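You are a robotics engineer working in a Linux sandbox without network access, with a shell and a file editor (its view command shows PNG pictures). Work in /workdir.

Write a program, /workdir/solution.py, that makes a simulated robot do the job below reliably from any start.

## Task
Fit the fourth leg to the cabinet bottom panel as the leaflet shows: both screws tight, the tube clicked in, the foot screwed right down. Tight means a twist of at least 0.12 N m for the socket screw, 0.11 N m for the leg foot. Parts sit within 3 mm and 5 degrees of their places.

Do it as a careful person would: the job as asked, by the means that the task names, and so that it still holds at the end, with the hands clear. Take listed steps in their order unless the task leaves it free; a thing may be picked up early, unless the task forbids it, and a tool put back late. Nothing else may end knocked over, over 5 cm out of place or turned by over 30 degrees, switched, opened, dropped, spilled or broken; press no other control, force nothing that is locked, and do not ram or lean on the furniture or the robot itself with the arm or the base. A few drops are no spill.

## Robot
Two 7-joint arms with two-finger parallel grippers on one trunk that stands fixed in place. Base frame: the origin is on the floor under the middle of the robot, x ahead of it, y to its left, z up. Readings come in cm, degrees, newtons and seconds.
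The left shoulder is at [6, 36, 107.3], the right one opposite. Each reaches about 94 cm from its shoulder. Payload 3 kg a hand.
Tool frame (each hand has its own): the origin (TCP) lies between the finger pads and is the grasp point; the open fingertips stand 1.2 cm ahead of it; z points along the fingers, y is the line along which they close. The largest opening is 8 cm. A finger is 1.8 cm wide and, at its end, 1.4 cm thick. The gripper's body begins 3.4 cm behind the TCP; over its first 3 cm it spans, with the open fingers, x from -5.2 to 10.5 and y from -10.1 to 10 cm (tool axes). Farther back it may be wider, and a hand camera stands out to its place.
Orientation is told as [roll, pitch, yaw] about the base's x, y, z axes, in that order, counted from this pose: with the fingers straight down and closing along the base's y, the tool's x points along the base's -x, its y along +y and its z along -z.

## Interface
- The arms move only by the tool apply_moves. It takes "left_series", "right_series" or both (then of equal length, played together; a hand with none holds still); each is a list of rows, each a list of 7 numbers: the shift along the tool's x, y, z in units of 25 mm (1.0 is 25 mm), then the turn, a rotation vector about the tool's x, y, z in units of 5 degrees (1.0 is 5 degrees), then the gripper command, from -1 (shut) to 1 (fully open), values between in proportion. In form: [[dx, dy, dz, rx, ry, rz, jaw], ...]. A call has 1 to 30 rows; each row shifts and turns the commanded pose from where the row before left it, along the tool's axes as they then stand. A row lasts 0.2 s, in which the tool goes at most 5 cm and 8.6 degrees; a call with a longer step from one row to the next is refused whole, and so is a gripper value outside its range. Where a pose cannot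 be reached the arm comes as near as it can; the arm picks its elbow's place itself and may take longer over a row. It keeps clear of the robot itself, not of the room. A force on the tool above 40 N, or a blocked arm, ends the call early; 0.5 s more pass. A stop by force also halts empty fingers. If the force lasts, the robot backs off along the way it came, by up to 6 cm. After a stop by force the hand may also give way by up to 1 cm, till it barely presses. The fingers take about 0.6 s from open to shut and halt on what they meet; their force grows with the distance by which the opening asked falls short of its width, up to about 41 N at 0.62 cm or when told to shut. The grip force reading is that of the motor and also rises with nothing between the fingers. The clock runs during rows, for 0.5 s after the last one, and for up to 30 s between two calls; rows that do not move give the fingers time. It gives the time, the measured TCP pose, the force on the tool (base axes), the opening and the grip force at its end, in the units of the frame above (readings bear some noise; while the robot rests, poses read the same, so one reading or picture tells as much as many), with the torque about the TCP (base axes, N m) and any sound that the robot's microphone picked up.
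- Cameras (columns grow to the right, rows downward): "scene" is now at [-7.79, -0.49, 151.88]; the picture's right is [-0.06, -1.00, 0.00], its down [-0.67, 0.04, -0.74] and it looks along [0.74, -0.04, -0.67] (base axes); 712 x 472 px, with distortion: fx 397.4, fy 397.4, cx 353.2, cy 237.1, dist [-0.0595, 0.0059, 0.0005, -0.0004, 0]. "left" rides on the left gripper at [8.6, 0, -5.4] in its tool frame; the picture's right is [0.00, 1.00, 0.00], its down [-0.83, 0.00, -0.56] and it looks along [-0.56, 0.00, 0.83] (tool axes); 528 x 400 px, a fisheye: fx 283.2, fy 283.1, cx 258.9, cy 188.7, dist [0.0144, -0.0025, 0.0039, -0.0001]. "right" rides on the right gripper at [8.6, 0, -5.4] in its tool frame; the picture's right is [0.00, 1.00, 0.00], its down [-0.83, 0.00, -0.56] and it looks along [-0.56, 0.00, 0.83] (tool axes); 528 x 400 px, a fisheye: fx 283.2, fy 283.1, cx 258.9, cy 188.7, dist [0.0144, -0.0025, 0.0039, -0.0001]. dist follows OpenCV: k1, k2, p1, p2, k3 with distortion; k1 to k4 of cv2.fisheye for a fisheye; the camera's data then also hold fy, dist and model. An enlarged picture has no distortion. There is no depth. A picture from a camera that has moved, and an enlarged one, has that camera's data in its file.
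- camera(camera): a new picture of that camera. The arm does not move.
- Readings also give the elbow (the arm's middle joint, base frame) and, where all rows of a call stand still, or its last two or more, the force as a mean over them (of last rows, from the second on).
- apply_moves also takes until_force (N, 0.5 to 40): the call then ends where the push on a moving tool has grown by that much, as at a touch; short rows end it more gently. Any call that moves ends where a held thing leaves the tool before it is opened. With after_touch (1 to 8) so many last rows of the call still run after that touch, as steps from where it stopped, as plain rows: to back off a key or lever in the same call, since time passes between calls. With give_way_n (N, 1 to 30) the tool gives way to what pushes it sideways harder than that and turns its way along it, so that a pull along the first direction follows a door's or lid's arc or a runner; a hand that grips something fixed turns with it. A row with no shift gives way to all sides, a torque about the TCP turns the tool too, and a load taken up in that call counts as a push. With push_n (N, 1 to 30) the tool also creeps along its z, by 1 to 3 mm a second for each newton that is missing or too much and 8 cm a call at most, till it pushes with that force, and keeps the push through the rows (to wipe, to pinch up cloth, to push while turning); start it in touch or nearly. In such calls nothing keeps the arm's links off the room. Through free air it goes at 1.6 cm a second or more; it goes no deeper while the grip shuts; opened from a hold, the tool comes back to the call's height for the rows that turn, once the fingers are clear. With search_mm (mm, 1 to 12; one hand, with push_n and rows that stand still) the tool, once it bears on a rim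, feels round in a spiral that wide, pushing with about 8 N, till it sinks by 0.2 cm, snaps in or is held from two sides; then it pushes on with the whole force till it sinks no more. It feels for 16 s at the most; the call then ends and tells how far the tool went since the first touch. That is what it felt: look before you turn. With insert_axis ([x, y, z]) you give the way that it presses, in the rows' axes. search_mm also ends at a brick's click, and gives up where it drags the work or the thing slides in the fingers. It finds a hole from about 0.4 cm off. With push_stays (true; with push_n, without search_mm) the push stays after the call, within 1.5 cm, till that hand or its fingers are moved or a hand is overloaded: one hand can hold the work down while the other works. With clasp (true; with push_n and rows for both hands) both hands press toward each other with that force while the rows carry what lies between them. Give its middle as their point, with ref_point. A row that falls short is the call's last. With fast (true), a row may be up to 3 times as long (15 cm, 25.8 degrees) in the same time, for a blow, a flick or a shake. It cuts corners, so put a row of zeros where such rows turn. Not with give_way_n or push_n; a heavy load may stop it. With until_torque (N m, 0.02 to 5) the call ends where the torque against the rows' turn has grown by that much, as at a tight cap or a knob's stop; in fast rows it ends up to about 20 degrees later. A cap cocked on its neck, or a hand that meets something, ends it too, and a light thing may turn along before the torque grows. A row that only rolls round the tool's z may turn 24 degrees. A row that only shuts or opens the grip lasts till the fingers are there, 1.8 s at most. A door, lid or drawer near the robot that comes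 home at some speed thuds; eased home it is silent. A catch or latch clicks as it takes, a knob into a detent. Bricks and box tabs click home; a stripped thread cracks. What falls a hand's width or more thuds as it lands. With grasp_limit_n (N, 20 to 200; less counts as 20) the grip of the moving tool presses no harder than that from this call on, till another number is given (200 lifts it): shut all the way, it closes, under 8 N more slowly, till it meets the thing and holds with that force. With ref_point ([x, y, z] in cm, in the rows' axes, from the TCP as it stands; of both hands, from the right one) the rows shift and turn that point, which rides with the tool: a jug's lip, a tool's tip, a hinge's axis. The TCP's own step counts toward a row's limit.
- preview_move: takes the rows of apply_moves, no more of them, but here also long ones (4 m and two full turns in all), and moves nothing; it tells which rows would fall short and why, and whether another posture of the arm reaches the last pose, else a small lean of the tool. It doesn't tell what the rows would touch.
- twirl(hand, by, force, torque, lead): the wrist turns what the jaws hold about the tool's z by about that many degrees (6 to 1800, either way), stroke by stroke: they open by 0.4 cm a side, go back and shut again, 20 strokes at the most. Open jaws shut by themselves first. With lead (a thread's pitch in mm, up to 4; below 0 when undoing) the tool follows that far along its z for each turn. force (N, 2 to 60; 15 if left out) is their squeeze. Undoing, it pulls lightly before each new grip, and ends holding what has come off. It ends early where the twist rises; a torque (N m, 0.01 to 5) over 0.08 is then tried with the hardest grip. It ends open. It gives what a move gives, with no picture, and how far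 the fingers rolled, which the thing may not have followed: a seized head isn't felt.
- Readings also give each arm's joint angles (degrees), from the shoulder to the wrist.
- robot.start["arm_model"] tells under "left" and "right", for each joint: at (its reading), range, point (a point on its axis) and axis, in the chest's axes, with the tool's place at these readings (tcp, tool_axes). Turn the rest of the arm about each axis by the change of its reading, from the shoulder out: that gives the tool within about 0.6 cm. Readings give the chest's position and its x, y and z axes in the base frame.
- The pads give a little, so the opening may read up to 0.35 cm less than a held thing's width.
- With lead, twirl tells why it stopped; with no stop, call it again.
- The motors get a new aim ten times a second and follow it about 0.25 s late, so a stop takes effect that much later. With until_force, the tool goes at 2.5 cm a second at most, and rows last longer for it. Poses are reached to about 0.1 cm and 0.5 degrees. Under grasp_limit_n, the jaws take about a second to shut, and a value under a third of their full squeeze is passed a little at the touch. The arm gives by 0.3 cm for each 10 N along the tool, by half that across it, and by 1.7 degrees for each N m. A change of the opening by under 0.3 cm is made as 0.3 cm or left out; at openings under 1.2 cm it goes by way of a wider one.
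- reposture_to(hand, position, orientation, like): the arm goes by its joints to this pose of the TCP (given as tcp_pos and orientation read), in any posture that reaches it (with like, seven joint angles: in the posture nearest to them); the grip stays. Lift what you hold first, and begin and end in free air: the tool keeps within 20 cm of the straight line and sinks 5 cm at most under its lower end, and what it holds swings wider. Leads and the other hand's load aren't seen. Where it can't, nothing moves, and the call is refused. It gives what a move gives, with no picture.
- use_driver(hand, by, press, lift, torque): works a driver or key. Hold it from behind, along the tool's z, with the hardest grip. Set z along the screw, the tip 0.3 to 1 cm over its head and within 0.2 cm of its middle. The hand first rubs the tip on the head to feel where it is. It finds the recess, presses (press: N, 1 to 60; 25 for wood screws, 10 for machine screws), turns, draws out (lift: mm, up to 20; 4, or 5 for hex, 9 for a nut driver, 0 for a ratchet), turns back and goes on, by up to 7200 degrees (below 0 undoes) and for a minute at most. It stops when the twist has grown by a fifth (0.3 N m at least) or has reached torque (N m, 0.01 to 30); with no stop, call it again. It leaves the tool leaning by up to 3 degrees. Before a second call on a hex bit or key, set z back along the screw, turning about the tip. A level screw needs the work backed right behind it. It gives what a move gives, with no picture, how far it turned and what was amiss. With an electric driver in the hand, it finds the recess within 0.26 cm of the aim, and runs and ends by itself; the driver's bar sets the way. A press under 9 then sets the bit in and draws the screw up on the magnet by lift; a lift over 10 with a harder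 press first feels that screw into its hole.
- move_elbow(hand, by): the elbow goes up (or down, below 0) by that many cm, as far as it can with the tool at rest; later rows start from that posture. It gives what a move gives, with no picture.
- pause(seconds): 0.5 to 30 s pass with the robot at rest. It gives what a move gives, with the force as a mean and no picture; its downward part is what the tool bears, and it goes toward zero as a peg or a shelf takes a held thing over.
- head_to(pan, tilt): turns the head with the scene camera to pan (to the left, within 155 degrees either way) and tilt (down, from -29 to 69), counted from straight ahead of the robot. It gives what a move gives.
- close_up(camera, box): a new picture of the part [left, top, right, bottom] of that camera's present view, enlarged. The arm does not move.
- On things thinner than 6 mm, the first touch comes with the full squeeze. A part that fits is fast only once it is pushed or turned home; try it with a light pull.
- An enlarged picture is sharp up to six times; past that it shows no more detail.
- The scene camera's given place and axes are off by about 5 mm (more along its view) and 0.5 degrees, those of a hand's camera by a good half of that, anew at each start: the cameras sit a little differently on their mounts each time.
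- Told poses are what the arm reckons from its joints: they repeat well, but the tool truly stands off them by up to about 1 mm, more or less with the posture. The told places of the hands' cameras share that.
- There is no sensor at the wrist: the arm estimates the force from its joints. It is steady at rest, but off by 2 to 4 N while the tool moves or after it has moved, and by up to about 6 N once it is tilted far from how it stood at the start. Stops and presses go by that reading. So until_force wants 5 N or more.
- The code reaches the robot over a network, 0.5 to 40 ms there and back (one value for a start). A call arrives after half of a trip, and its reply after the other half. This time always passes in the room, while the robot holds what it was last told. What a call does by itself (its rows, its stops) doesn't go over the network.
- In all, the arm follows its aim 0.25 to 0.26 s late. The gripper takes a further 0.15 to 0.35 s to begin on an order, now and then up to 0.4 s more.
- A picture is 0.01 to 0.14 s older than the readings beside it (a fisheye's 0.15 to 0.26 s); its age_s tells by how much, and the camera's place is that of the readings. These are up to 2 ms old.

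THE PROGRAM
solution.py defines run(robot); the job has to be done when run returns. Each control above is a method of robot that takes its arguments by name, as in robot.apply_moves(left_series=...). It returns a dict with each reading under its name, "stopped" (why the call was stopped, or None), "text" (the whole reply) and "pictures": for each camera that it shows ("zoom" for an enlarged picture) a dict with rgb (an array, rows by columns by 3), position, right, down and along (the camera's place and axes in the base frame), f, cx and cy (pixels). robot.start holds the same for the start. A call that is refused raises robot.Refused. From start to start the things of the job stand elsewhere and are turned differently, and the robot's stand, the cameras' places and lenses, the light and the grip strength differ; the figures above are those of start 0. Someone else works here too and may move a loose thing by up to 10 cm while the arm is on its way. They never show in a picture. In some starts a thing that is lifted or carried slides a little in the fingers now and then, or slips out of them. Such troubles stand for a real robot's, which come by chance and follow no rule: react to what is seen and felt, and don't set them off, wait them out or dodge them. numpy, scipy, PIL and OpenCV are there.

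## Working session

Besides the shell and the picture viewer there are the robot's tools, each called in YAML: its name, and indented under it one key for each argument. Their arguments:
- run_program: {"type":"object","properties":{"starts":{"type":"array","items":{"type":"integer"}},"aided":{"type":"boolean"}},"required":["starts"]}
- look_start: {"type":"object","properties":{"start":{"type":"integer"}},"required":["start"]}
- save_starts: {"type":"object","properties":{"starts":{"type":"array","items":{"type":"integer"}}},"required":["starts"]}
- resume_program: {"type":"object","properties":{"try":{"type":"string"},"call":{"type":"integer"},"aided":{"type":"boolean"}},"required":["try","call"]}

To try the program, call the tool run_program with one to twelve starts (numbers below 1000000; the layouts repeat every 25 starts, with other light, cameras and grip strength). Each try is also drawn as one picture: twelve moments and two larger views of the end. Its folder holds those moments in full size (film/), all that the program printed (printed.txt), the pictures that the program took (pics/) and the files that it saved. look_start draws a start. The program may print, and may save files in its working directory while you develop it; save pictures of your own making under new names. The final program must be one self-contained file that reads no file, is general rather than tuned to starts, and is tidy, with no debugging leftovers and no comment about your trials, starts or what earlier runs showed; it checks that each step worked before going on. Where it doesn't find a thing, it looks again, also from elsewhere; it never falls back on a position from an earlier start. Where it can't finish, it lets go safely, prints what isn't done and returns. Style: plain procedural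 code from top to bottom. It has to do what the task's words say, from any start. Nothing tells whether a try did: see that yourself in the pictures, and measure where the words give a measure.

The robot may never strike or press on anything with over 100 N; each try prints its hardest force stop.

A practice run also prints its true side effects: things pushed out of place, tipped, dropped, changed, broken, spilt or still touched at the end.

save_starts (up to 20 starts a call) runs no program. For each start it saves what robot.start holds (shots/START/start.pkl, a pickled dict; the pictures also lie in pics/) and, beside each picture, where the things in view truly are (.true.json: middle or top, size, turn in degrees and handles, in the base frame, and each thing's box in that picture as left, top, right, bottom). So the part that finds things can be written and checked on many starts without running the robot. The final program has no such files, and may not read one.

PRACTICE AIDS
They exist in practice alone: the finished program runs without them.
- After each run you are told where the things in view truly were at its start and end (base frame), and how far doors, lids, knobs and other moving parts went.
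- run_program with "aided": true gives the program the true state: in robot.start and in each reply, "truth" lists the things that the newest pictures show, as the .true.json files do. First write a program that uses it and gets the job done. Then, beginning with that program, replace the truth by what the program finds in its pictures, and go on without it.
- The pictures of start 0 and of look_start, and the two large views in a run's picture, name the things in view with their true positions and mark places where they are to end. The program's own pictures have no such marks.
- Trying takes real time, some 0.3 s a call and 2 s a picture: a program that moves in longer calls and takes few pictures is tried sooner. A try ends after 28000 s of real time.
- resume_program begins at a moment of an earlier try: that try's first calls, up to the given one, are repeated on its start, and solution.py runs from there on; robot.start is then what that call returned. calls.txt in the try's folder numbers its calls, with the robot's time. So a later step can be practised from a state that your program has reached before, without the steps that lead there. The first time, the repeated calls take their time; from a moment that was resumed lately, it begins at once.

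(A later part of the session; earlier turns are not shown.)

```bash
cd /workdir; cat src/d_looking.py
```

```text
# ---------------------------------------------------------------- looking

LENSES = {}                                   # a full picture of each camera
MOUNTS = {}                                   # the told pose of each hand camera in its tool frame
FAULTS = {'scene': LEVEL, 'left': LEVEL, 'right': LEVEL}  # each camera's true pose, seen from its told one
SLIDE = 2.1                                   # how far a load is taken to slide down in the fingers at the most


def around(points, margin):
    """The corners of boxes about the points."""
    corners = np.array(list(itertools.product((-1, 1), repeat=3))) * margin
    return (np.atleast_2d(points)[:, None] + corners).reshape(-1, 3)


def look(camera, points):
    """An enlarged picture that shows the points, with the hand's own fingers and load marked as hidden."""
    lens = LENSES[camera]
    if camera == 'scene':
        local = apply(inv(camera_pose(lens) @ FAULTS[camera]), points)
        flat = local[:, :2] / local[:, 2:]
    else:
        command('pause', seconds=0.5)
        local = apply(inv(tool(camera) @ MOUNTS[camera]), points)
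        side = norm(local[:, :2], axis=1, keepdims=True) + 1e-6
        flat = local[:, :2] / side * np.arctan2(side, local[:, 2:])
    pixels = flat * lens['f'] + [lens['cx'], lens['cy']]
    size = np.array(lens['rgb'].shape[1::-1])
    low = np.clip(pixels.min(0), 0, size - 60)
    high = np.clip(pixels.max(0), low + 60, size)
    view = make_view(command('close_up', camera=camera, box=[int(edge) for edge in (*low, *high)])['pictures']['zoom'])
    if camera != 'scene':
        view['pose'][:3, 3] = (tool(camera) @ MOUNTS[camera])[:3, 3]
    view['pose'] = view['pose'] @ FAULTS[camera]
    if camera != 'scene':
        margin = int(0.12 * pixels_per_cm(view, tool(camera)[:3, 3]))
        view['fingers'] = view['hidden'] = silhouette(view, fingers(width(camera)), tool(camera) @ shift(z=-0.3), margin)
        if camera in HELD:
            name, in_hand = HELD[camera]
            view['hidden'] = view['fingers'] | silhouette(view, SHAPES[name], tool(camera) @ in_hand, margin)
    return view


def loose(names):
    """Those of the things that should be lying somewhere on the table."""
    return [name for name in names if name not in DONE and all(name != load[0] for load in HELD.values())]


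def missing(name):
    return f'the {name} is not where it was'


def survey():
    """Find everything with the head camera. What still is where it was known to be keeps its pose."""
    for hand in SIDE:
        park(hand)
    left, right = EDGES.get('left', 66), EDGES.get('right', -60)
    corners = [(53, min(left, 75), TABLE), (53, max(right, -65), TABLE), (95, 0, TABLE + 24)]
    view = look('scene', np.array(corners))
    evidence = table_evidence(view)
    for name in [name for name in THINGS if name in PLACES]:
        pose, share = refine_standing(view, evidence, name, PLACES[name])
        if share > 0.45 and gaps(outline(coloured(name), pose), SHAPES[name], PLACES[name]).max() < 2:
            explain(view, evidence, name, pose)
        else:
            del PLACES[name]
    for names in SEARCH_ORDER:
        # What the head camera has twice mistaken is left to the hands' cameras.
        sought = [name for name in loose(names) if name not in PLACES and TROUBLES.count(missing(name)) < 2]
        for name, pose in seek(view, evidence, sought, 0.25).items():
            PLACES[name] = pose
            explain(view, evidence, name, pose)


def notice(view, sought=None):
    """Correct the poses of the things that a hand camera's picture shows. Gives the names of those seen."""
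    evidence = table_evidence(view)
    seen = []
    for name in [name for name in THINGS if name in PLACES]:
        known = PLACES[name]
        points = apply(known, np.vstack([part['inner'] for part in coloured(name)]))
        shown = in_picture(view, points).mean()
        steep = angle_between(view['pose'][:3, 3] - points.mean(0), Z) < 63
        judged = shown > 0.45 and (name == sought or steep and name not in ('panel', 'driver'))
        if judged:
            fits = [refine_standing(view, evidence, name, known)]
            doubted = name == sought and (LET_GO[name] or name == 'socket' and TROUBLES) and name != 'panel'
            if (name in ('foot', 'tube') or doubted) and shown > 0.9:
                other = search(view, evidence, name, possible_rests(name, middle(SHAPES[name], known)))
                if other[1] > 0.4:
                    fits.append(other)
            scores = [agreement(view, evidence, SHAPES[name], pose)[0] for pose, _ in fits]
            pose, share = fits[-1] if scores[-1] > 1.03 * scores[0] else fits[0]
            if share > (0.45 if name == 'tube' else 0.6):
                PLACES[name] = pose @ turn(X, 180) if name == 'tube' and pose[:3, 2] @ known[:3, 2] < 0 else pose
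                seen.append(name)
        if shown > 0 and (name in seen or not judged):
            explain(view, evidence, name, PLACES[name])
    return seen, evidence


def sight(hand, name):
    """Look at the thing from where the hand is. It is trouble if it is gone or has been moved."""
    before = middle(SHAPES[name], PLACES[name])
    view = look(hand, around(outline(SHAPES[name], PLACES[name]), [5, 5, 0]))
    seen, evidence = notice(view, name)
    if name not in seen:
        del PLACES[name]
        raise Trouble(missing(name))
    if norm(middle(SHAPES[name], PLACES[name]) - before) > 4.5:
        raise Trouble(f'the {name} has been moved')
    return view, evidence


def view_poses(point, spot, yaws=range(0, 360, 15), leans=(0, -15, 15, -30, 30)):
    """Tool poses, with costs, that have the point at the given spot of the tool frame."""
    return [(abs(lean) / 8, pointing(point, yaw, lean) @ shift(*-np.array(spot, float))) for yaw in yaws for lean in leans]


def go_to_any(hand, options, ignore=()):
    """Go to the best of the poses. Gives that pose."""
    opening, load = max(OPENING[hand], width(hand)), HELD.get(hand)
    options = [(cost + detour(hand, pose), pose) for cost, pose in options]
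    ranked = best_first(options, lambda pose: strain(hand, [pose], opening, load, ignore))
    for _, pose in itertools.islice(ranked, 8):
        if travel(hand, pose):
            return pose
    raise Trouble(f'the {hand} hand finds no place to go to')


def inspect(name):
    """Look down on the thing with the nearer hand's camera, which tells better how it lies."""
    point = middle(SHAPES[name], PLACES[name])
    hand = 'right' if point[1] < 5 else 'left'
    park(OTHER[hand])
    go_to_any(hand, view_poses(point, (0, 0, 18 if name == 'driver' else 12)))
    sight(hand, name)


def ensure_known(name):
    """Find a thing whose place is not known: with the head camera, then from above with the hands' cameras."""
    if name not in PLACES:
        survey()
    for hand, y in (('right', -8), ('right', -32), ('left', 14), ('left', 42)):
        if name not in PLACES and hand not in HELD:
            park(OTHER[hand])
            spot = np.array([78, y, TABLE])
            go_to_any(hand, view_poses(spot, (-6, 0, 28), yaws=(0,), leans=(0, 15)))
            view = look(hand, around(spot, [22, 20, 0]))
            PLACES.update(seek(view, notice(view)[1], [name], 0.4))
    if name not in PLACES:
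        raise Trouble(f'the {name} is not to be found')


def sight_holes():
    """Measure the seat's holes from where the left hand is. Gives the picture and the holes' pixels."""
    view = look('left', around(seat()[:3, 3], [6.5, 6.5, 0]))
    found = find_holes(view, seat())
    if not found:
        del PLACES['panel']
        raise Trouble('the holes for the socket are not where they were')
    PLACES['panel'] = found[0] @ inv(SEAT)
    return view, found[1]


def align_head_camera():
    """Measure the seat, and shift all that the head camera has found by the error that it made there."""
    park('right')
    rough = seat()[:3, 3]
    go_to_any('left', view_poses(rough, (0, 0, 19)))
    sight_holes()
    error = shift(*seat()[:3, 3] - rough)
    PLACES.update({name: error @ pose for name, pose in PLACES.items() if name != 'panel'})
    EDGES.update(near=EDGES['near'] + error[0, 3], left=EDGES['left'] + error[1, 3], right=EDGES['right'] + error[1, 3])
    FAULTS['scene'] = inv(camera_pose(LENSES['scene'])) @ error @ camera_pose(LENSES['scene']) @ FAULTS['scene']


def calibrate_hand_camera():
    """Find how the left camera truly sits, from four views of the seat's holes."""
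    park('right')
    point = seat()[:3, 3]

    def stations(yaw):
        return [pointing(point, yaw + half_turn) @ shift(*-np.array(spot))
                for half_turn, spot in ((0, (2, 4, 17)), (0, (0, 0, 5)), (-180, (0, 0, 5)), (-180, (2, 4, 17)))]

    options = [(0, stations(yaw)) for yaw in range(0, 360, 10)]
    options = [(detour('left', poses[0]), poses) for _, poses in options]
    _, poses = next(best_first(options, lambda poses: strain('left', poses, 8)), (0, []))
    shots = []
    for pose in poses:
        go('left', pose)
        shots.append(sight_holes())
    if not shots:
        raise Trouble('the seat cannot be seen from all sides')

    def residuals(values):
        fault = shift(*values[:3]) @ turn(values[3:6])
        holes = apply(shift(*values[6:9]) @ seat() @ turn(Z, values[9]), PEG_HOLES + SCREW_HOLES)
        misses = [back_project(dict(view, pose=view['pose'] @ fault), pixels, holes[0, 2]) - holes for view, pixels in shots]
        return np.r_[np.ravel(misses) / 0.015, values[:3] / (0.3, 0.3, 0.6), values[3:6] / 0.4, values[8] / 0.04]

    fit = least_squares(residuals, np.zeros(10))
    if np.abs(fit.fun[:-7]).max() * 0.015 > 0.15:
        raise Trouble('the panel moved while it was measured')
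    FAULTS['left'] = FAULTS['left'] @ shift(*fit.x[:3]) @ turn(fit.x[3:6])
    PLACES['panel'] = shift(*fit.x[6:9]) @ seat() @ turn(Z, fit.x[9]) @ inv(SEAT)


def sight_seat(yaws=range(0, 360, 15)):
    """Look past the left hand's load at the seat, and measure the holes or the socket there."""
    load = HELD.get('left')
    depth = max(11, outline(SHAPES[load[0]], load[1])[:, 2].max() + (TUBE_TOP + 3 if 'tube' in DONE else 6)) if load else 11
    go_to_any('left', view_poses(seat()[:3, 3], (5, 0, depth), yaws, (0, 15)))
    if 'socket' not in DONE:
        return sight_holes()[0]
    view = look('left', around(outline(SHAPES['socket'], seat()), [1.2, 1.2, 0]))
    pose, share = fit_socket(view, seat())
    if share < 0.5:
        del PLACES['panel']
        raise Trouble('the socket is not where it was')
    PLACES['panel'] = pose @ inv(SEAT)
    return view


def fit_socket(view, expected):
    if 'tube' in DONE:
        view = dict(view, hidden=view['hidden'] | silhouette(view, leg()[2:3], expected, 12))
    return fit_outline(view, SHAPES['socket'], slid(expected), (0.5, 0.5, 5), (1.2, 0.5, 0.2, 0.1))


def feel_length():
    """Touch the panel with the driver's tip, which shows if the driver has slid along in the fingers."""
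    above, in_hand = tool('left'), HELD['left'][1]
    height = (above @ in_hand)[2, 3] - seat()[2, 3]
    slide = (touch_down('left', height + 2.5) @ in_hand)[2, 3] - seat()[2, 3]
    if 0.3 < abs(slide) < SLIDE + 0.5:
        HELD['left'] = 'driver', in_hand @ shift(z=-slide)
    move('left', above)


def show_load(margin):
    """Hold the left hand's load over the white panel. Gives a picture of its end."""
    name, in_hand = HELD['left']
    points = outline(SHAPES[name], in_hand)
    tip = np.array([0, 0, points[:, 2].max()])
    slide = SLIDE * (name != 'screw')
    sight_line = tip - MOUNTS['left'][:3, 3]
    options = [(cost + height / 6 + norm(spot) / 8, pose)
               for spot in ((0, 0), (2, -4), (-2, -4), (3, 0), (-3, 0), (2, 4), (-2, 4)) for height in (2 + 0.7 * slide, 6, 9)
               for cost, pose in view_poses(apply(PLACES['panel'], (*spot, PANEL_TOP)),
                                            tip + sight_line * height / sight_line[2], range(0, 360, 30), (0, 15))]
    go_to_any('left', options)
    if name == 'driver':
        feel_length()
    points = points[points[:, 2] > tip[2] - 4.5]
    view = look('left', around(apply(tool('left'), np.vstack([points, points + slide * Z])), margin))
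    view['hidden'] = view['fingers'] | silhouette(view, SHAPES['panel'][2:], PLACES['panel'], 8)
    return view


def measure_load():
    """See how the left hand's load sits in the fingers."""
    view = show_load(2.0 if HELD['left'][0] == 'driver' else 0.9)
    here, (name, in_hand) = tool('left'), HELD['left']

    def posed(slide):
        return lambda values: (here @ shift(*values[:3]) @ about(0.6 * Z, turn([*values[3:5], 0]))
                               @ shift(z=slide) @ in_hand @ turn(Z, values[5]))

    if name == 'driver':
        tip, contrast = find_tip(view, here @ in_hand)
        pivot = apply(here, -6 * Z)
        pose = about(pivot, swing(apply(here, in_hand[:3, 3]) - pivot, tip - pivot)) @ here @ in_hand
        shown = contrast > 0.025
    else:
        spreads = (0.05, 0.06, 0.1, 15, 5, 5) if name == 'screw' else (0.25, 0.06, 0.4, 1, 7, 7)
        fits = [fit_outline(view, CLOSE_SHAPES[name], posed(slide), spreads, (0.8, 0.4, 0.2, 0.1))
                for slide in ([0] if name == 'screw' else np.linspace(0, SLIDE, 4))]
        pose, share = next(fit for fit in fits if fit[1] > max(share for _, share in fits) - 0.06)
        shown = share > 0.35
        if name == 'screw':
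            # Its hole sets a slightly leaning screw straight, so the hand need not make up for all of the lean.
            lean = turn_vector(swing(pose[:3, 2], (here @ in_hand)[:3, 2]))
            pose = about(pose[:3, 3], turn(unit(lean), min(norm(lean) / 2, 2.5))) @ pose
    if not shown:
        raise Trouble(f'the {name} does not show in the fingers as it should')
    HELD['left'] = name, inv(here) @ pose


def sight_tool_block():
    """Look down on the tool block with the right camera. The driver stands in its middle."""
    park('left')
    go_to_any('right', view_poses(apply(PLACES['tool block'], 7 * Z), (-14, 0, 22), (0, 15, -15), (0, 15)))
    sight('right', 'tool block')
    block = PLACES['tool block']
    PLACES['driver'] = shift(*block[:3, 3]) @ turn(Z, wrap(heading(block[:3, 0]), 90)) @ STANCES['driver'][0]


def check_driver(hand, name):
    """Seen from the side, the driver's distance is unsure, so this only checks that it is still there."""
    known = PLACES[name]
    sight(hand, name)
    if distance(PLACES[name], known) > 2:
        raise Trouble('the driver has been moved')
    PLACES[name] = known


def screws_in_block(view, evidence):
    """The poses of the screws that stand in their block. They may lean in their holes."""
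    block = PLACES['screw block']
    evidence = {'steel': np.where(silhouette(view, SHAPES['screw block'][1:], block), evidence['steel'], -0.3)}
    shown = [rod('steel', 0.57, 0.8, 1.6)] + SHAPES['screw'][2:]
    fits = [refine(view, evidence, shown, lambda values: shift(*values[:2]) @ block @ shift(*stand)
                   @ about(0.3 * Z, turn([*values[2:], 0])), (0.06, 0.06, 12, 12), stiffness=0.01) for stand in SCREW_STANDS]
    return [pose for pose, share in fits if share > 0.5 and angle_between(pose[:3, 2], Z) < 32]


def sight_screw(hand, name):
    """Look at the screw block, and measure the screw that is nearest to the one aimed at.

    A leaning screw is noted as upright over its tip, with y along its lean: fingers that close that way set it straight.
    """
    screws = screws_in_block(*sight(hand, 'screw block'))
    if not screws:
        raise BlockEmpty('there is no screw in the block')
    pose = min(screws, key=lambda pose: distance(pose, PLACES[name]))
    height, across = (0.2, pose[:3, 2]) if angle_between(pose[:3, 2], Z) > 6.5 else (1.8, tool(hand)[:3, 1])
    PLACES[name] = shift(*apply(pose, height * Z) - height * Z) @ turn(Z, heading(across) - 90)


def sight_fallen_screw(hand, name, least=0.0):
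    """Correct the fallen screw's pose. Gives False if it does not show from where the hand is."""
    point = middle(SHAPES[name], PLACES[name])
    pose, likeness = spot_screw(look(hand, around(point, [3.5, 3.5, 0])), point, least)
    if likeness > 0.22:
        PLACES[name] = pose
    return likeness > 0.22


def find_fallen_screw():
    """Look down from all sides where a screw has left the hand or may have been knocked over, then farther off."""
    park('right')
    points = LET_GO['screw'][:-4:-1] + [PLACES['screw block'][:3, 3]]
    stations = [(point, yaw) for yaw in (-120, 60, -30, 150) for point in points]
    stations += [(points[0] + (x, y, 0), -90) for x, y in ((0, 22), (0, -22), (-16, 10), (-16, -10), (12, 10), (12, -10))]
    for point, yaw in stations:
        PLACES.pop('screw', None)
        point = np.array([*point[:2], TABLE])
        with contextlib.suppress(Trouble):
            go_to_any('left', view_poses(point, (0, 0, 20), range(yaw - 45, yaw + 46, 15), (0, 15, -15)))
            pose, likeness = spot_screw(look('left', around(point, [15, 15, 0])), point, 0.21)
            if likeness > 0.2:
                point = middle(SHAPES['screw'], pose)
                options = [(cost + depth / 3 - 6 * min(room(np.linspace(point, (aim @ MOUNTS['left'])[:3, 3], 15)[2:]), 1.2), aim)
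                           for depth in (9, 14) for cost, aim in view_poses(point, (3, 0, depth))]
                go_to_any('left', options)
                PLACES['screw'] = pose
                if sight_fallen_screw('left', 'screw', 0.01 if pose[2, 2] < -0.5 else 0):
                    LET_GO['screw'].append(point)
                    return
    raise Trouble('a screw is not to be found')


def sight_stand(stand):
    """Look past the left hand's load at a hole of the screw block. Gives the pose of a screw that stands in it."""
    mouth = apply(PLACES['screw block'], (*stand[:2], 3))
    go_to_any('left', view_poses(mouth, (6, 0, 9), leans=(0, 15)))
    spots = [centre for centre, _ in round_spots(look('left', around(mouth, [2, 2, 0])), mouth) if norm(centre - mouth) < 1.5]
    if not spots:
        raise Trouble('the screw block is not where it was')
    return shift(*spots[0][:2], TABLE + stand[2])


def end_views(hand):
    """Tool poses, with costs, from which the camera has a free view of an end of the tube."""
    ends = [end for end in (PLACES['tube'], PLACES['tube'] @ turn(X, 180)) if end[2, 2] > -0.5]
    for end, azimuth, elevation, yaw in itertools.product(ends, (0, -25, 25), (40, 55, 68), range(0, 360, 30)):
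        point = apply(end, [0, 0, TUBE_LENGTH / 2])
        bearing = heading(end[:3, 2] if end[2, 2] < 0.5 else SHOULDER[hand] - point) + azimuth
        way = (turn(Z, bearing) @ turn(Y, -elevation))[:3, 0]
        upright = pointing(point, yaw)
        aim = swing((upright @ MOUNTS[hand] @ turn(X, 10))[:3, 2], -way) @ upright
        aim[:3, 3] += point + 15 * way - (aim @ MOUNTS[hand])[:3, 3]
        space = room(point + np.outer(range(2, 15), way), ['tube'])
        if space > 1.4:
            yield abs(azimuth) / 20 + elevation / 8 + angle_between(aim[:3, 2], -Z) / 20 + 15 * max(1.8 - space, 0), aim


def face_tube():
    """Look at one end of the tube, and turn its known pose so that z points to the countersunk end."""
    for _ in range(3):
        axis = PLACES['tube'][:3, 2]
        hand = 'right' if PLACES['tube'][1, 3] < 10 else 'left'
        park(OTHER[hand])
        go_to_any(hand, list(end_views(hand)))
        sight(hand, 'tube')
        if abs(PLACES['tube'][:3, 2] @ axis) > 0.9:
            break
    else:
        raise Trouble('the tube does not lie as it seemed')
    eye = (tool(hand) @ MOUNTS[hand])[:3, 3]
    pose = max((PLACES['tube'], PLACES['tube'] @ turn(X, 180)), key=lambda pose: pose[:3, 2] @ (eye - pose[:3, 3]))
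    end = pose @ shift(z=TUBE_LENGTH / 2)
    view = look(hand, around(end[:3, 3], 1.9))
    countersunk = fit_tube_end(view, end, COUNTERSUNK_END) > fit_tube_end(view, end, CHAMFERED_END) - 0.06
    PLACES['tube'] = pose if countersunk else pose @ turn(X, 180)
```

```bash
cd /workdir; head -c 29000 src/e_handling.py; echo; wc -c src/*.py
```

```text
# ---------------------------------------------------------------- handling

ALL_ROUND = range(0, 360, 15)
LEANS = (0, 15, -15, 30, -30, 45, -45)
# Heights and rolls of the tool with which a block can be lifted, and those with which it can only be slid.
FIRM, SHALLOW = [(2.3, 0), (2.3, 7), (2.7, 0), (2.7, 7)], [(3.2, 0), (3.2, 7), (2.3, 14), (2.7, 14), (3.0, 10)]
# For each thing: the opening to come with, and the widths that the fingers may then find.
GRIPS = {'panel': (7.4, 5.05), 'driver': (8.0, 4.2), 'screw block': (6.2, 4.95), 'parts block': (7.4, 5.95),
         'screwdriver': (5.6, 3.0), 'socket': (6.8, 4.1), 'screw': (3.1, 0.95, 0.65, 2.05), 'tube': (5.2, 3.3),
         'foot': (7.4, 5.05, 2.05)}
# Each thing that fits the left hand from above is gripped at this height in its own frame.
GRIP_HEIGHT = {'socket': 2.0, 'screw': SCREW_LENGTH + 0.4, 'tube': TUBE_LENGTH / 2 - 1.7, 'foot': FOOT_HEIGHT - 0.2}


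def grasps(hands, position, leans=(0,), yaws=ALL_ROUND, rolls=(0,), back=0.0):
    """Ways to grip a thing, as cost, hand and tool pose in the thing's frame. The first lean is the best."""
    return [(abs(abs(lean) - abs(leans[0])) / 8 + abs(roll) / 2, hand, pointing(position, yaw, lean, roll) @ shift(z=-back))
            for hand in hands for yaw in yaws for lean in leans for roll in rolls]


def from_above(name, leans=(0,)):
    return grasps(['left'], (0, 0, GRIP_HEIGHT[name]), leans)


def side_grasps(hands, z, leans):
    """Ways to grip a rod across its axis, at that height in its own frame."""
    leans = [side * lean for lean in leans for side in (-1, 1)]
    return [(cost + 3 * back, hand, grasp) for back in (0.2, 0.5, 0.8)
            for cost, hand, grasp in grasps(hands, (0, 0, z), leans, np.arange(0, 360, 7.5), back=back)]


def block_grasps(ways, farthest=3.6):
    """Ways to grip a block across its width, for each height and roll of the tool."""
    return [(cost + abs(x) / 2 + 3 * (z - 2.3), hand, grasp) for x in {0, -3.6, 3.6, -farthest, farthest} for z, roll in ways
            for cost, hand, grasp in grasps(SIDE, (x, 0, z), LEANS, (0, 180), {roll, -roll})]


def pinches(hands, spots, yaws, leans):
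    """Ways to pinch a lying screw with the very fingertips. The spots have a cost and a place over the ground."""
    return [(cost + abs(wrap(yaw, 90)) / 10, hand,
             inv(STANCES['screw'][0]) @ pointing((x, y, 0.55), yaw, lean) @ shift(-lean / 110, 0, -0.88))
            for hand in hands for cost, x, y in spots for yaw in yaws for lean in leans]


def stud_grasps(hands, leans):
    """Ways to grip the foot by its stud."""
    return [(cost, hand, DOWN @ grasp) for cost, hand, grasp in grasps(hands, (0, 0, -0.5), leans, back=0.1)]


def skewed_grasps(stance, spots):
    """Ways to grip a rod that lies in this stance askew and from afar, as a last resort. The fingers then turn it square."""
    yaws = [way + side * skew for way in (0, 180) for side in (-1, 1) for skew in (25, 35, 45)]
    return [(cost + 12 + 8 * abs(grasp[0, 1]), hand, inv(stance) @ grasp) for spot in spots
            for cost, hand, grasp in grasps(SIDE, spot, (-38, -45, -52), yaws, back=0.5)]


def askew(name, grasp):
    return name in ('tube', 'driver') and abs(grasp[2, 1]) > 0.3


def carrying_grasps(name):
    """Ways to grip a thing in order to stand it somewhere else."""
    if name == 'screw':
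        leans = (0, 12, 25, -20, -40)
        across = pinches(SIDE, [(0, 0.58, 0), (1, -0.3, 0), (2, 1.2, 0), (3, -1, 0)],
                         [yaw for yaw in ALL_ROUND if abs(wrap(yaw, 180)) <= 30], leans)
        by_the_ends = pinches(SIDE, [(4, -0.14, 0), (8, -0.14, 0.55), (8, -0.14, -0.55)], (75, 90, 105, -75, -90, -105), leans)
        return across + by_the_ends
    if name.endswith('block'):
        return block_grasps(FIRM)
    if name == 'tube' and abs(PLACES[name][2, 2]) < 0.5:
        square = [option for z in (0, -2.3, 2.3) for option in side_grasps(SIDE, z, (90, 75, 105, 60, 120, 45, 135))]
        return square + skewed_grasps(STANCES[name][0], [(x, 0, 1.8) for x in (0, -1.2, 1.2, -2.3, 2.3)])
    if name == 'screwdriver':
        return side_grasps(SIDE, 0, (90, 75, 105, 60, 120))
    if name == 'driver':
        square = [option for z in (15.5, 13.5, 18.5) for option in grasps(SIDE, (-0.7, 0, z), (90, 75, 105, 120, 135), [0])
                  + grasps(SIDE, (-0.7, 0, z), (-90, -75, -105, -120, -60, -45), [180])]
        return square + skewed_grasps(STANCES[name][1], [(x, 0, 2.5) for x in (1.5, 0, 4)])
    if name == 'foot' and PLACES[name][2, 2] < -0.5:
        return stud_grasps(SIDE, LEANS)
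    return grasps(SIDE, (0, 0, GRIP_HEIGHT[name]), LEANS + ((60, -60) if name == 'foot' else ()))


def holds(hand, name):
    return hand in HELD and HELD[hand][0] == name


def holder(name):
    return next((hand for hand in SIDE if holds(hand, name)), None)


def holds_from_above(name):
    return holds('left', name) and HELD['left'][1][2, 2] < -0.9


def width_fits(hand, name):
    return any(abs(width(hand) - size) < 0.45 for size in GRIPS[name][1:])


def standoff(name):
    """How far before a grasp the hand stops to look."""
    return 6.0 if name == 'driver' else 10.0


def coming_opening(name, grasp):
    return 8.0 if askew(name, grasp) else GRIPS[name][0]


def parting_opening(name):
    return min(GRIPS[name][0], 2 * GRIPS[name][1])


def grip_strain(hand, name, pose, opening, way):
    """The strain of coming to grip the thing, or of leaving it, with the tool at the pose."""
    # At a screw, the fingertips are meant to come close to the ground.
    poses = [shift(z=0.6 * (name == 'screw')) @ pose @ shift(z=-back) for back in (0, 3, way)]
    return 6 * abs(pose[2, 1]) + strain(hand, poses, opening, ignore=[name], needed=0.25 - 0.15 * repeats())


def ranked_goals(hand, name, grasp, goals):
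    """The goals, which are (cost, pose of the thing), as far as the hand can take the thing there."""
    reached = stretch(hand, np.array([goal for _, goal in goals]).reshape(-1, 4, 4) @ grasp) <= REACH
    return best_first(itertools.compress(goals, reached),
                      lambda goal: grip_strain(hand, name, goal @ grasp, parting_opening(name), 0.6 * standoff(name)))


def ranked_grasps(name, pose, options, goals=None):
    """The grasps that are possible with the thing at the pose and, if there are goals, at one of these."""
    def penalty(option):
        hand, grasp = option
        cost = grip_strain(hand, name, pose @ grasp, coming_opening(name, grasp), standoff(name))
        if goals is not None and cost < np.inf:
            cost += next(ranked_goals(hand, name, grasp, goals), [np.inf])[0]
        return cost

    options = [option for option in options if (pose @ option[2])[2, 2] < -0.45]
    return best_first([(cost + detour(hand, pose @ grasp @ shift(z=-standoff(name))), (hand, grasp))
                       for cost, hand, grasp in options], penalty)


def grip(hand, name, pose, back):
    """Feel the way to the pose and shut the fingers there. If the thing is not there, go back again."""
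    opening = OPENING[hand]
    settle(hand, pose @ shift(z=-back))
    if not move(hand, pose @ shift(z=-0.5 * (name == 'screw')), step=0.5, until_force=10) and name == 'screw':
        move(hand, pose, step=0.07, until_force=5)
    if distance(tool(hand), pose) < 0.5:
        set_opening(hand, 0, grasp_limit_n=20 if name == 'screw' else 200)
        if width_fits(hand, name):
            return
        set_opening(hand, opening)
    move(hand, pose @ shift(z=-back - 2))
    raise Trouble(f'the {hand} hand did not get hold of the {name}')


def lift_off(hand, rise):
    """Lift the load. What can roll is at once taken away from the table's edge or far side, as far as there is room."""
    name, in_hand = HELD[hand]
    start = tool(hand)
    x = (start @ in_hand)[0, 3]
    wanted = np.clip(np.clip(x, EDGES['near'] + 11, 81) - x, -8, 8) * (name in ('foot', 'tube'))
    ways = [(wanted * share, side * wanted * share) for share in (1, 0.5) for side in (0, 0.6, -0.6)] * bool(wanted)
    for way in ways:
        poses = [shift(*np.multiply(way, share), 0.4 + (rise - 0.4) * share ** 2) @ start for share in np.linspace(0, 1, 6)]
        if strain(hand, poses[1:], width(hand), HELD[hand], needed=0.6) < np.inf:
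            follow(hand, rows_along(hand, poses))
            return
    move(hand, shift(z=rise) @ start, step=1.5)


def take(name, options, goals=None, find=sight, rise=4.0):
    """Look at the thing from close by, grip it and lift it. Gives the hand, or None if no grasp is possible."""
    options = [option for option in options if option[1] not in HELD]
    looked_from = None
    for _ in range(5):
        for _, (hand, grasp) in itertools.islice(ranked_grasps(name, PLACES[name], options, goals), 6):
            pose = PLACES[name] @ grasp
            before = pose @ shift(z=-standoff(name))
            near = looked_from == hand and distance(tool(hand), before) < 4 and turn_between(tool(hand), before) < 35
            park(OTHER[hand])
            OPENING[hand] = coming_opening(name, grasp)
            if travel(hand, before, then=[pose]):
                break
        else:
            return None
        if near or not find:
            known = PLACES.pop(name)
            grip(hand, name, pose, 3)
            squaring = swing(grasp[2, :3], grasp[2, :3] * [1, 0, 1]) if askew(name, grasp) else LEVEL
            HELD[hand] = name, squaring @ inv(grasp)
            if name not in GRIP_HEIGHT:
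                HOMES.setdefault(name, known)
            if rise:
                lift_off(hand, rise)
            return hand
        find(hand, name)
        looked_from = hand
    raise Trouble(f'the {name} does not keep its place')


def release(hand, back=6.0):
    name = lose(hand)
    set_opening(hand, min(max(parting_opening(name), width(hand) + 0.8), 8))
    move(hand, tool(hand) @ shift(z=-back), step=2)


def go_over(hand, goals, height):
    """Carry the load to that height over the best of the goals. Gives the goal, and the tool's pose for it."""
    name, in_hand = HELD[hand]
    park(OTHER[hand])
    goals = [(cost + detour(hand, goal @ inv(in_hand)), goal) for cost, goal in goals]
    for _, goal in itertools.islice(ranked_goals(hand, name, inv(in_hand), goals), 6):
        pose = goal @ inv(in_hand)
        if travel(hand, shift(z=height) @ pose, then=[pose]):
            return goal, pose
    raise Trouble(f'the {hand} hand cannot take the {name} to its place')


def set_down(hand, goals):
    name, _ = HELD[hand]
    goal, pose = go_over(hand, goals, 2.0)
    move(hand, shift(z=-1.0) @ pose, step=0.4, until_force=6)
    # A long load may hang lower than it is thought to, so a second try takes an earlier touch for the table.
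    if tool(hand)[2, 3] > pose[2, 3] + 1.0 + 1.2 * repeats():
        move(hand, shift(z=4) @ pose)
        raise Trouble(f'something is in the way of the {name}')
    release(hand)
    PLACES[name] = goal


def free_spots(name, turns, extra_cost, stance=None):
    """Poses on the table, with costs, where the thing has room: its present stance or another, shifted and turned."""
    if stance is None:
        here = PLACES[name] if name in PLACES else HOMES[name]
        stance = shift(*-here[:2, 3], -TABLE) @ here
    goals = []
    for spot in grid((EDGES['near'] + 2.6, 84), (EDGES['right'] + 3, EDGES['left'] - 3), 2.0):
        for angle in turns:
            goal = shift(*spot, TABLE) @ turn(Z, angle) @ stance
            points = apply(goal, thing_skin(name))
            if on_table(points, 1.0).all() and (extra := extra_cost(goal)) < np.inf:
                space = room(points, [name], 1.2)
                if space > 0.8:
                    rolling_off = max(EDGES['near'] + 10 - spot[0], 0) / 4 * (name in ('foot', 'tube'))
                    goals.append((extra + abs(angle) / 60 + 3 * max(2.5 - space, 0) + rolling_off, goal))
    return goals


def spots_for_left(name, grip_points):
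    """Free spots where the left hand can come down on all these points of the upright thing."""
    here = PLACES.get(name, LEVEL)
    stance = STANCES[name][-1 if name == 'tube' else 0]
    tilt = here[:3, 2] * [1, 1, 0]
    upright = swing(here[:3, 2], Z) @ here if norm(tilt) > 0.5 else here
    stance = turn(Z, heading(upright[:3, 0])) @ stance

    def extra_cost(goal):
        if goal[1, 3] > max(here[1, 3], 0) + 24:
            return np.inf
        reached = max(stretch('left', pointing(point)) for point in apply(goal, grip_points)) < REACH - 1.7
        return distance(goal, here) / 20 if reached else np.inf

    def hand_room(point):
        poses = [(0, pointing(point, yaw)) for yaw in range(-180, 60, 45)]
        return next(best_first(poses, lambda pose: strain('left', [pose], GRIPS[name][0], ignore=[name])), [np.inf])[0]

    spots = free_spots(name, (0, -40, 40, -80, 80), extra_cost, stance)
    return [(cost + max(map(hand_room, apply(goal, grip_points))), goal) for cost, goal in spots]


def spots_for_screw_block():
    return spots_for_left('screw block', np.add(SCREW_STANDS, GRIP_HEIGHT['screw'] * Z))


def lift(name, goals):
    """Pick the thing up, with whichever hand can take it to one of the goals. Gives that hand, or None."""
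    find = sight_fallen_screw if name == 'screw' else sight
    return holder(name) or take(name, carrying_grasps(name), goals, find)


def gap_between(name, other):
    return gaps(apply(PLACES[name], thing_skin(name)), SHAPES[other], PLACES[other]).min()


def free_block(name):
    """A foot that leans on a block would topple as the block goes, so it is cleared away first."""
    if name.endswith('block') and name in PLACES and 'foot' in PLACES and gap_between('foot', name) < 0.3:
        inspect('foot')
        if gap_between('foot', name) < 0.3:
            clear_away('foot')


def clear_away(name):
    """Stand a thing on the right, where it has room all round. The screw block only makes room for a fallen screw."""
    def extra_cost(goal):
        if stretch('right', pointing(goal[:3, 3])) > REACH - 5 or middle(SHAPES[name], goal)[1] > -20:
            return np.inf
        near = room(apply(goal, around(middle(SHAPES[name]), np.ptp(outline(SHAPES[name]), axis=0) / 2 + 2)), [name])
        return 3 * (3 - near) + (-goal[0, 2] if name == 'tube' else distance(goal, PLACES[name]) / 20)

    free_block(name)
    if name == 'screw block':
        goals = [(cost, goal) for cost, goal in spots_for_screw_block() if distance(goal, PLACES['screw']) > 12]
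    else:
        goals = free_spots(name, range(-180, 180, 45) if name == 'tube' else (0, -45, 45), extra_cost)
    hand = lift(name, goals)
    if hand:
        set_down(hand, goals)
    return bool(hand)


def spots_near(name, pose):
    """Poses, with costs, that are the given one or nearly, and in which the thing has room."""
    spots = [(2 * norm(way) + abs(angle) / 5, shift(*way) @ about(middle(SHAPES[name], pose), turn(Z, angle)) @ pose)
             for way in grid((-3, 3.1), (-3, 3.1), 1.0) if norm(way) < 3.2 for angle in (0, -14, 14)]
    skins = [apply(spot, thing_skin(name)) for _, spot in spots]
    return [(cost + 6 * max(0.4 - room(points, [name], 1.2), 0), spot) for (cost, spot), points in zip(spots, skins)
            if on_table(points, 0).all() and room(points, [name]) > 0.4]


def drag(name, options, goal, find=sight):
    """Slide the thing to the goal without lifting it. Gives False if no grasp is possible."""
    hand = take(name, options, [(0, goal)], find, rise=0)
    if hand:
        try:
            move(hand, goal @ inv(HELD[hand][1]), step=0.8)
        finally:
            if hand in HELD:
                dragged = tool(hand) @ HELD[hand][1]
                PLACES[name] = shift(*dragged[:2, 3], TABLE) @ turn(Z, heading(dragged[:3, 0]))
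                release(hand)
    return bool(hand)


def ease_out(name, goals):
    """Slide a block a little, to where there is room for a firm grip."""
    def penalty(spot):
        return next(ranked_grasps(name, spot, carrying_grasps(name), goals), [np.inf])[0]

    spots = [(cost / 4, spot) for cost, spot in spots_near(name, PLACES[name]) if distance(spot, PLACES[name]) > 2.5]
    return any(drag(name, block_grasps(FIRM + SHALLOW, 4.5), spot) for _, spot in itertools.islice(best_first(spots, penalty), 4))


def grasp_cost(name, pose):
    return next(ranked_grasps(name, pose, carrying_grasps(name)), [np.inf])[0]


def push_out(name):
    """Push a hemmed-in thing with the shut fingers to where it can be gripped. Gives False if there is no such way."""
    points = apply(PLACES[name], thing_skin(name))
    centre = np.r_[points.mean(0)[:2], points[:, 2].min() + 2.0]

    def way_cost(way):
        passed = np.vstack([points + share * way + 0.3 * Z for share in (0.3, 0.6, 1)])
        free = room(passed, [name]) > 0 and on_table(passed, 3).all()
        return grasp_cost(name, shift(*way) @ PLACES[name]) if free else np.inf

    def push_cost(push):
        hand, poses = push
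        return strain(hand, poses[:2], 0) + strain(hand, poses[2:], 0, ignore=[name])

    ways = [(length / 2, length * turn(Z, bearing)[:3, 0]) for bearing in range(0, 360, 30) for length in (3, 6, 9)]
    for _, way in best_first(ways, way_cost):
        ahead, aside = (points - centre) @ unit(way), (points - centre) @ np.cross(Z, unit(way))
        behind = centre + unit(way) * (ahead[np.abs(aside) < 1.8].min() - 2)
        stops = [behind + 5 * Z, behind, behind + way / 2, behind + way + unit(way)]
        pushes = [(cost, (hand, [shift(*stop) @ pose for stop in stops]))
                  for cost, hand, pose in grasps(SIDE, (0, 0, 0), LEANS) if hand not in HELD]
        for _, (hand, poses) in itertools.islice(best_first(pushes, push_cost), 3):
            park(OTHER[hand])
            set_opening(hand, 0)
            if travel(hand, poses[0], then=poses[1:]):
                if not move(hand, poses[1], step=0.5, until_force=8):
                    move(hand, poses[-1], step=0.5, until_force=12)
                move(hand, shift(z=5) @ tool(hand))
                del PLACES[name]
                return True
    return False


def carry(name, spots):
    """Stand the thing at the best of the goals that spots() gives. What hems it in is cleared away first."""
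    free_block(name)
    goals = spots()
    hand = lift(name, goals)
    if not hand and name.endswith('block') and ease_out(name, goals):
        hand = lift(name, goals)
    others = ['screw block'] * (name == 'screw') + ['foot', 'tube'] + ['parts block'] * ('socket' in DONE)
    for other in others:
        if not hand and other != name and other in PLACES and (other == 'screw block' or other not in HOMES):
            hemmed = gap_between(name, other) < 4
            crowding = other == 'parts block' and name != 'screw' and grasp_cost(name, PLACES[name]) < np.inf
            if (hemmed or crowding) and clear_away(other):
                goals = spots()
                hand = lift(name, goals)
    if not hand and name in ('socket', 'driver', 'tube', 'foot') and push_out(name):
        raise Trouble(f'the {name} had to be pushed into the open')
    if not hand:
        if name in THINGS:
            inspect(name)
        raise Trouble(f'no hand can move the {name}')
    set_down(hand, goals)


def fetch(name, options, goals=None):
    """Get the thing into the left hand. If that hand cannot take it where it is, it is brought nearer first."""
    if not holder(name):
        ensure_known(name)
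        if take(name, options, goals):
            return
    carry(name, lambda: spots_for_left(name, [(0, 0, GRIP_HEIGHT[name])]))
    if not take(name, options, goals):
        raise Trouble(f'the left hand cannot take the {name}')


def lay_out(name, options, stance):
    """Lay the thing in the open, in that stance, so that one of the grasps becomes possible."""
    def spots():
        here = tool(holder(name)) if holder(name) else PLACES[name]
        goals = free_spots(name, range(-180, 180, 45), lambda goal: 0, stance)
        for spot, yaw in itertools.product(grid((-8, 9), (-8, 9), 4), range(0, 360, 45)):
            goal = PLACES['panel'] @ shift(*spot, PANEL_TOP) @ turn(Z, yaw) @ stance
            if room(apply(shift(z=3) @ goal, thing_skin(name)), [name]) > 2.8:
                goals.append((0, goal))
        goals = [(cost + distance(goal, here) / 8, goal) for cost, goal in goals
                 if stretch(options[0][1], pointing(goal[:3, 3])) < REACH + 10]
        rated = ((cost + next(ranked_grasps(name, goal, options), [np.inf])[0], goal)
                 for cost, goal in sorted(goals, key=lambda option: option[0]))
        return list(itertools.islice((option for option in rated if option[0] < np.inf), 80))

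    carry(name, spots)


def take_anyhow(name, options, stance, at_once=True):
    """Take the thing by one of the grasps. Where it lies badly for these, it is first laid in the open."""
    if not (at_once and not holder(name) and take(name, options)):
        lay_out(name, options, stance)
        if not take(name, options):
            raise Trouble(f'the {options[0][1]} hand cannot take the {name}')


def hand_over(giver, pairs):
    """Pass the load to the other hand, low and well over the table in case it falls. Gives the two tools' poses.

    Each pair has poses for the giving and the taking tool. It is shifted and turned to where there is room.
    """
    taker, (name, in_hand) = OTHER[giver], HELD[giver]
    opening = GRIPS[name][0]
    if taker in HELD:
        raise Trouble(f'the {taker} hand is not free to take the {name}')
    options = []
    for giving, taking in pairs:
        points = outline(SHAPES[name], giving @ in_hand)
        bottom = points[points[:, 2].argmin()]
        if gaps(apply(taking, hand_skin(opening)), HAND_BODY, giving).min() > 0.5:
            for (x, y), height, angle in itertools.product(grid((64, 81), (-20, 21), 4), (3, 6, 9, 13, 18), range(-30, 31, 15)):
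                motion = shift(x, y, TABLE + height) @ turn(Z, angle) @ shift(*-bottom)
                options.append((height / 2 + max(76 - x, 0) / 2 + abs(angle) / 20, (motion @ giving, motion @ taking)))

    def penalty(pair):
        if max(stretch(giver, pair[0]), stretch(taker, pair[1])) > REACH - 2:
            return np.inf
        return (strain(giver, [shift(z=-1) @ pair[0]], width(giver), HELD[giver])
                + sum(strain(hand, [shift(z=-1) @ pose @ shift(z=-back) for back in (0, 7)], opening)
                      for hand, pose in zip((giver, taker), pair)))

    for _, (giving, taking) in itertools.islice(best_first(options, penalty), 6):
        park(taker)
        OPENING[taker] = opening
        if travel(giver, giving):
            settle(giver, giving)
            if taker == 'right':
                # Rows that tilt the hand this far forward would take its wrist round the wrong way.
                reposture(taker, pointing((62, -14, 108), 25, 52), [40, 8, -20, 135, -10, -20, 10])
            if travel(taker, taking @ shift(z=-7), then=[taking]):
                break
    else:
        raise Trouble(f'the hands find no place to pass the {name}')
    grip(taker, name, taking, 4.5)
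    HELD[taker] = name, inv(taking) @ giving @ in_hand
    release(giver, 7)
    park(giver)
    return giving, taking


def pass_to_left():
    """The right hand has the tube or the foot by its lower end. The left one takes it by the upper end."""
    name, in_hand = HELD['right']
    lean = angle_between(in_hand[:3, 2], -Z) / 2
    pairs = []
    for taking in (pointing((0, 0, 0), -90, lean), pointing((0, 0, 0), 90, -lean)):
        givings = [taking @ inv(pointing((0, 0, GRIP_HEIGHT[name]), yaw)) @ inv(in_hand) for yaw in np.arange(0, 360, 7.5)]
        pairs.append((min(givings, key=lambda giving: giving[2, 2]), taking))
    hand_over('right', pairs)


def feel_for_hole(hand, force, radius_mm):
    """Press straight down and feel round in a spiral till the load sinks in."""
    pose = tool(hand)
    follow(hand, rows_along(hand, [pose] * 2), push_n=force, search_mm=radius_mm, insert_axis=list(-pose[2, :3]))


def lower_into(goals, height, force, slack, tries=9, feel=False, end=-0.5):
    """Lower the left hand's load from that height over its goal toward the end height. It has to come within slack of the goal.

    Where it lands on a rim, it is tried a little to the side, first in the way that the camera judges worst.
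    """
    goal, pose = go_over('left', goals, height + 1.5)
    for x, y in ((0, 0), (1, 0), (-1, 0), (0, 1), (0, -1), (2, 0), (-2, 0), (3, 0), (-3, 0))[:tries]:
        aim = shift(*(0.09 * (x * pose[:3, 0] + y * pose[:3, 1]))[:2]) @ pose
        settle('left', shift(z=height) @ aim)
        move('left', shift(z=end) @ aim, step=0.15, until_force=force)
        if feel and tool('left')[2, 3] > pose[2, 3] + slack:
            feel_for_hole('left', force, 3)
        if tool('left')[2, 3] < pose[2, 3] + slack or feel and tube_clicked():
            return goal
        move('left', shift(z=pose[2, 3] + height - tool('left')[2, 3]) @ tool('left'))
    raise Trouble(f'the {HELD["left"][0]} does not go in')


def any_turn(pose):
    return [(0, pose @ turn(Z, yaw)) for yaw in range(0, 360, 10)]



  8461 src/a_shapes.py
 24985 src/b_vision.py
 14400 src/c_motion.py
 20077 src/d_looking.py
 25240 src/e_handling.py
 23609 src/f_job.py
116772 total
```

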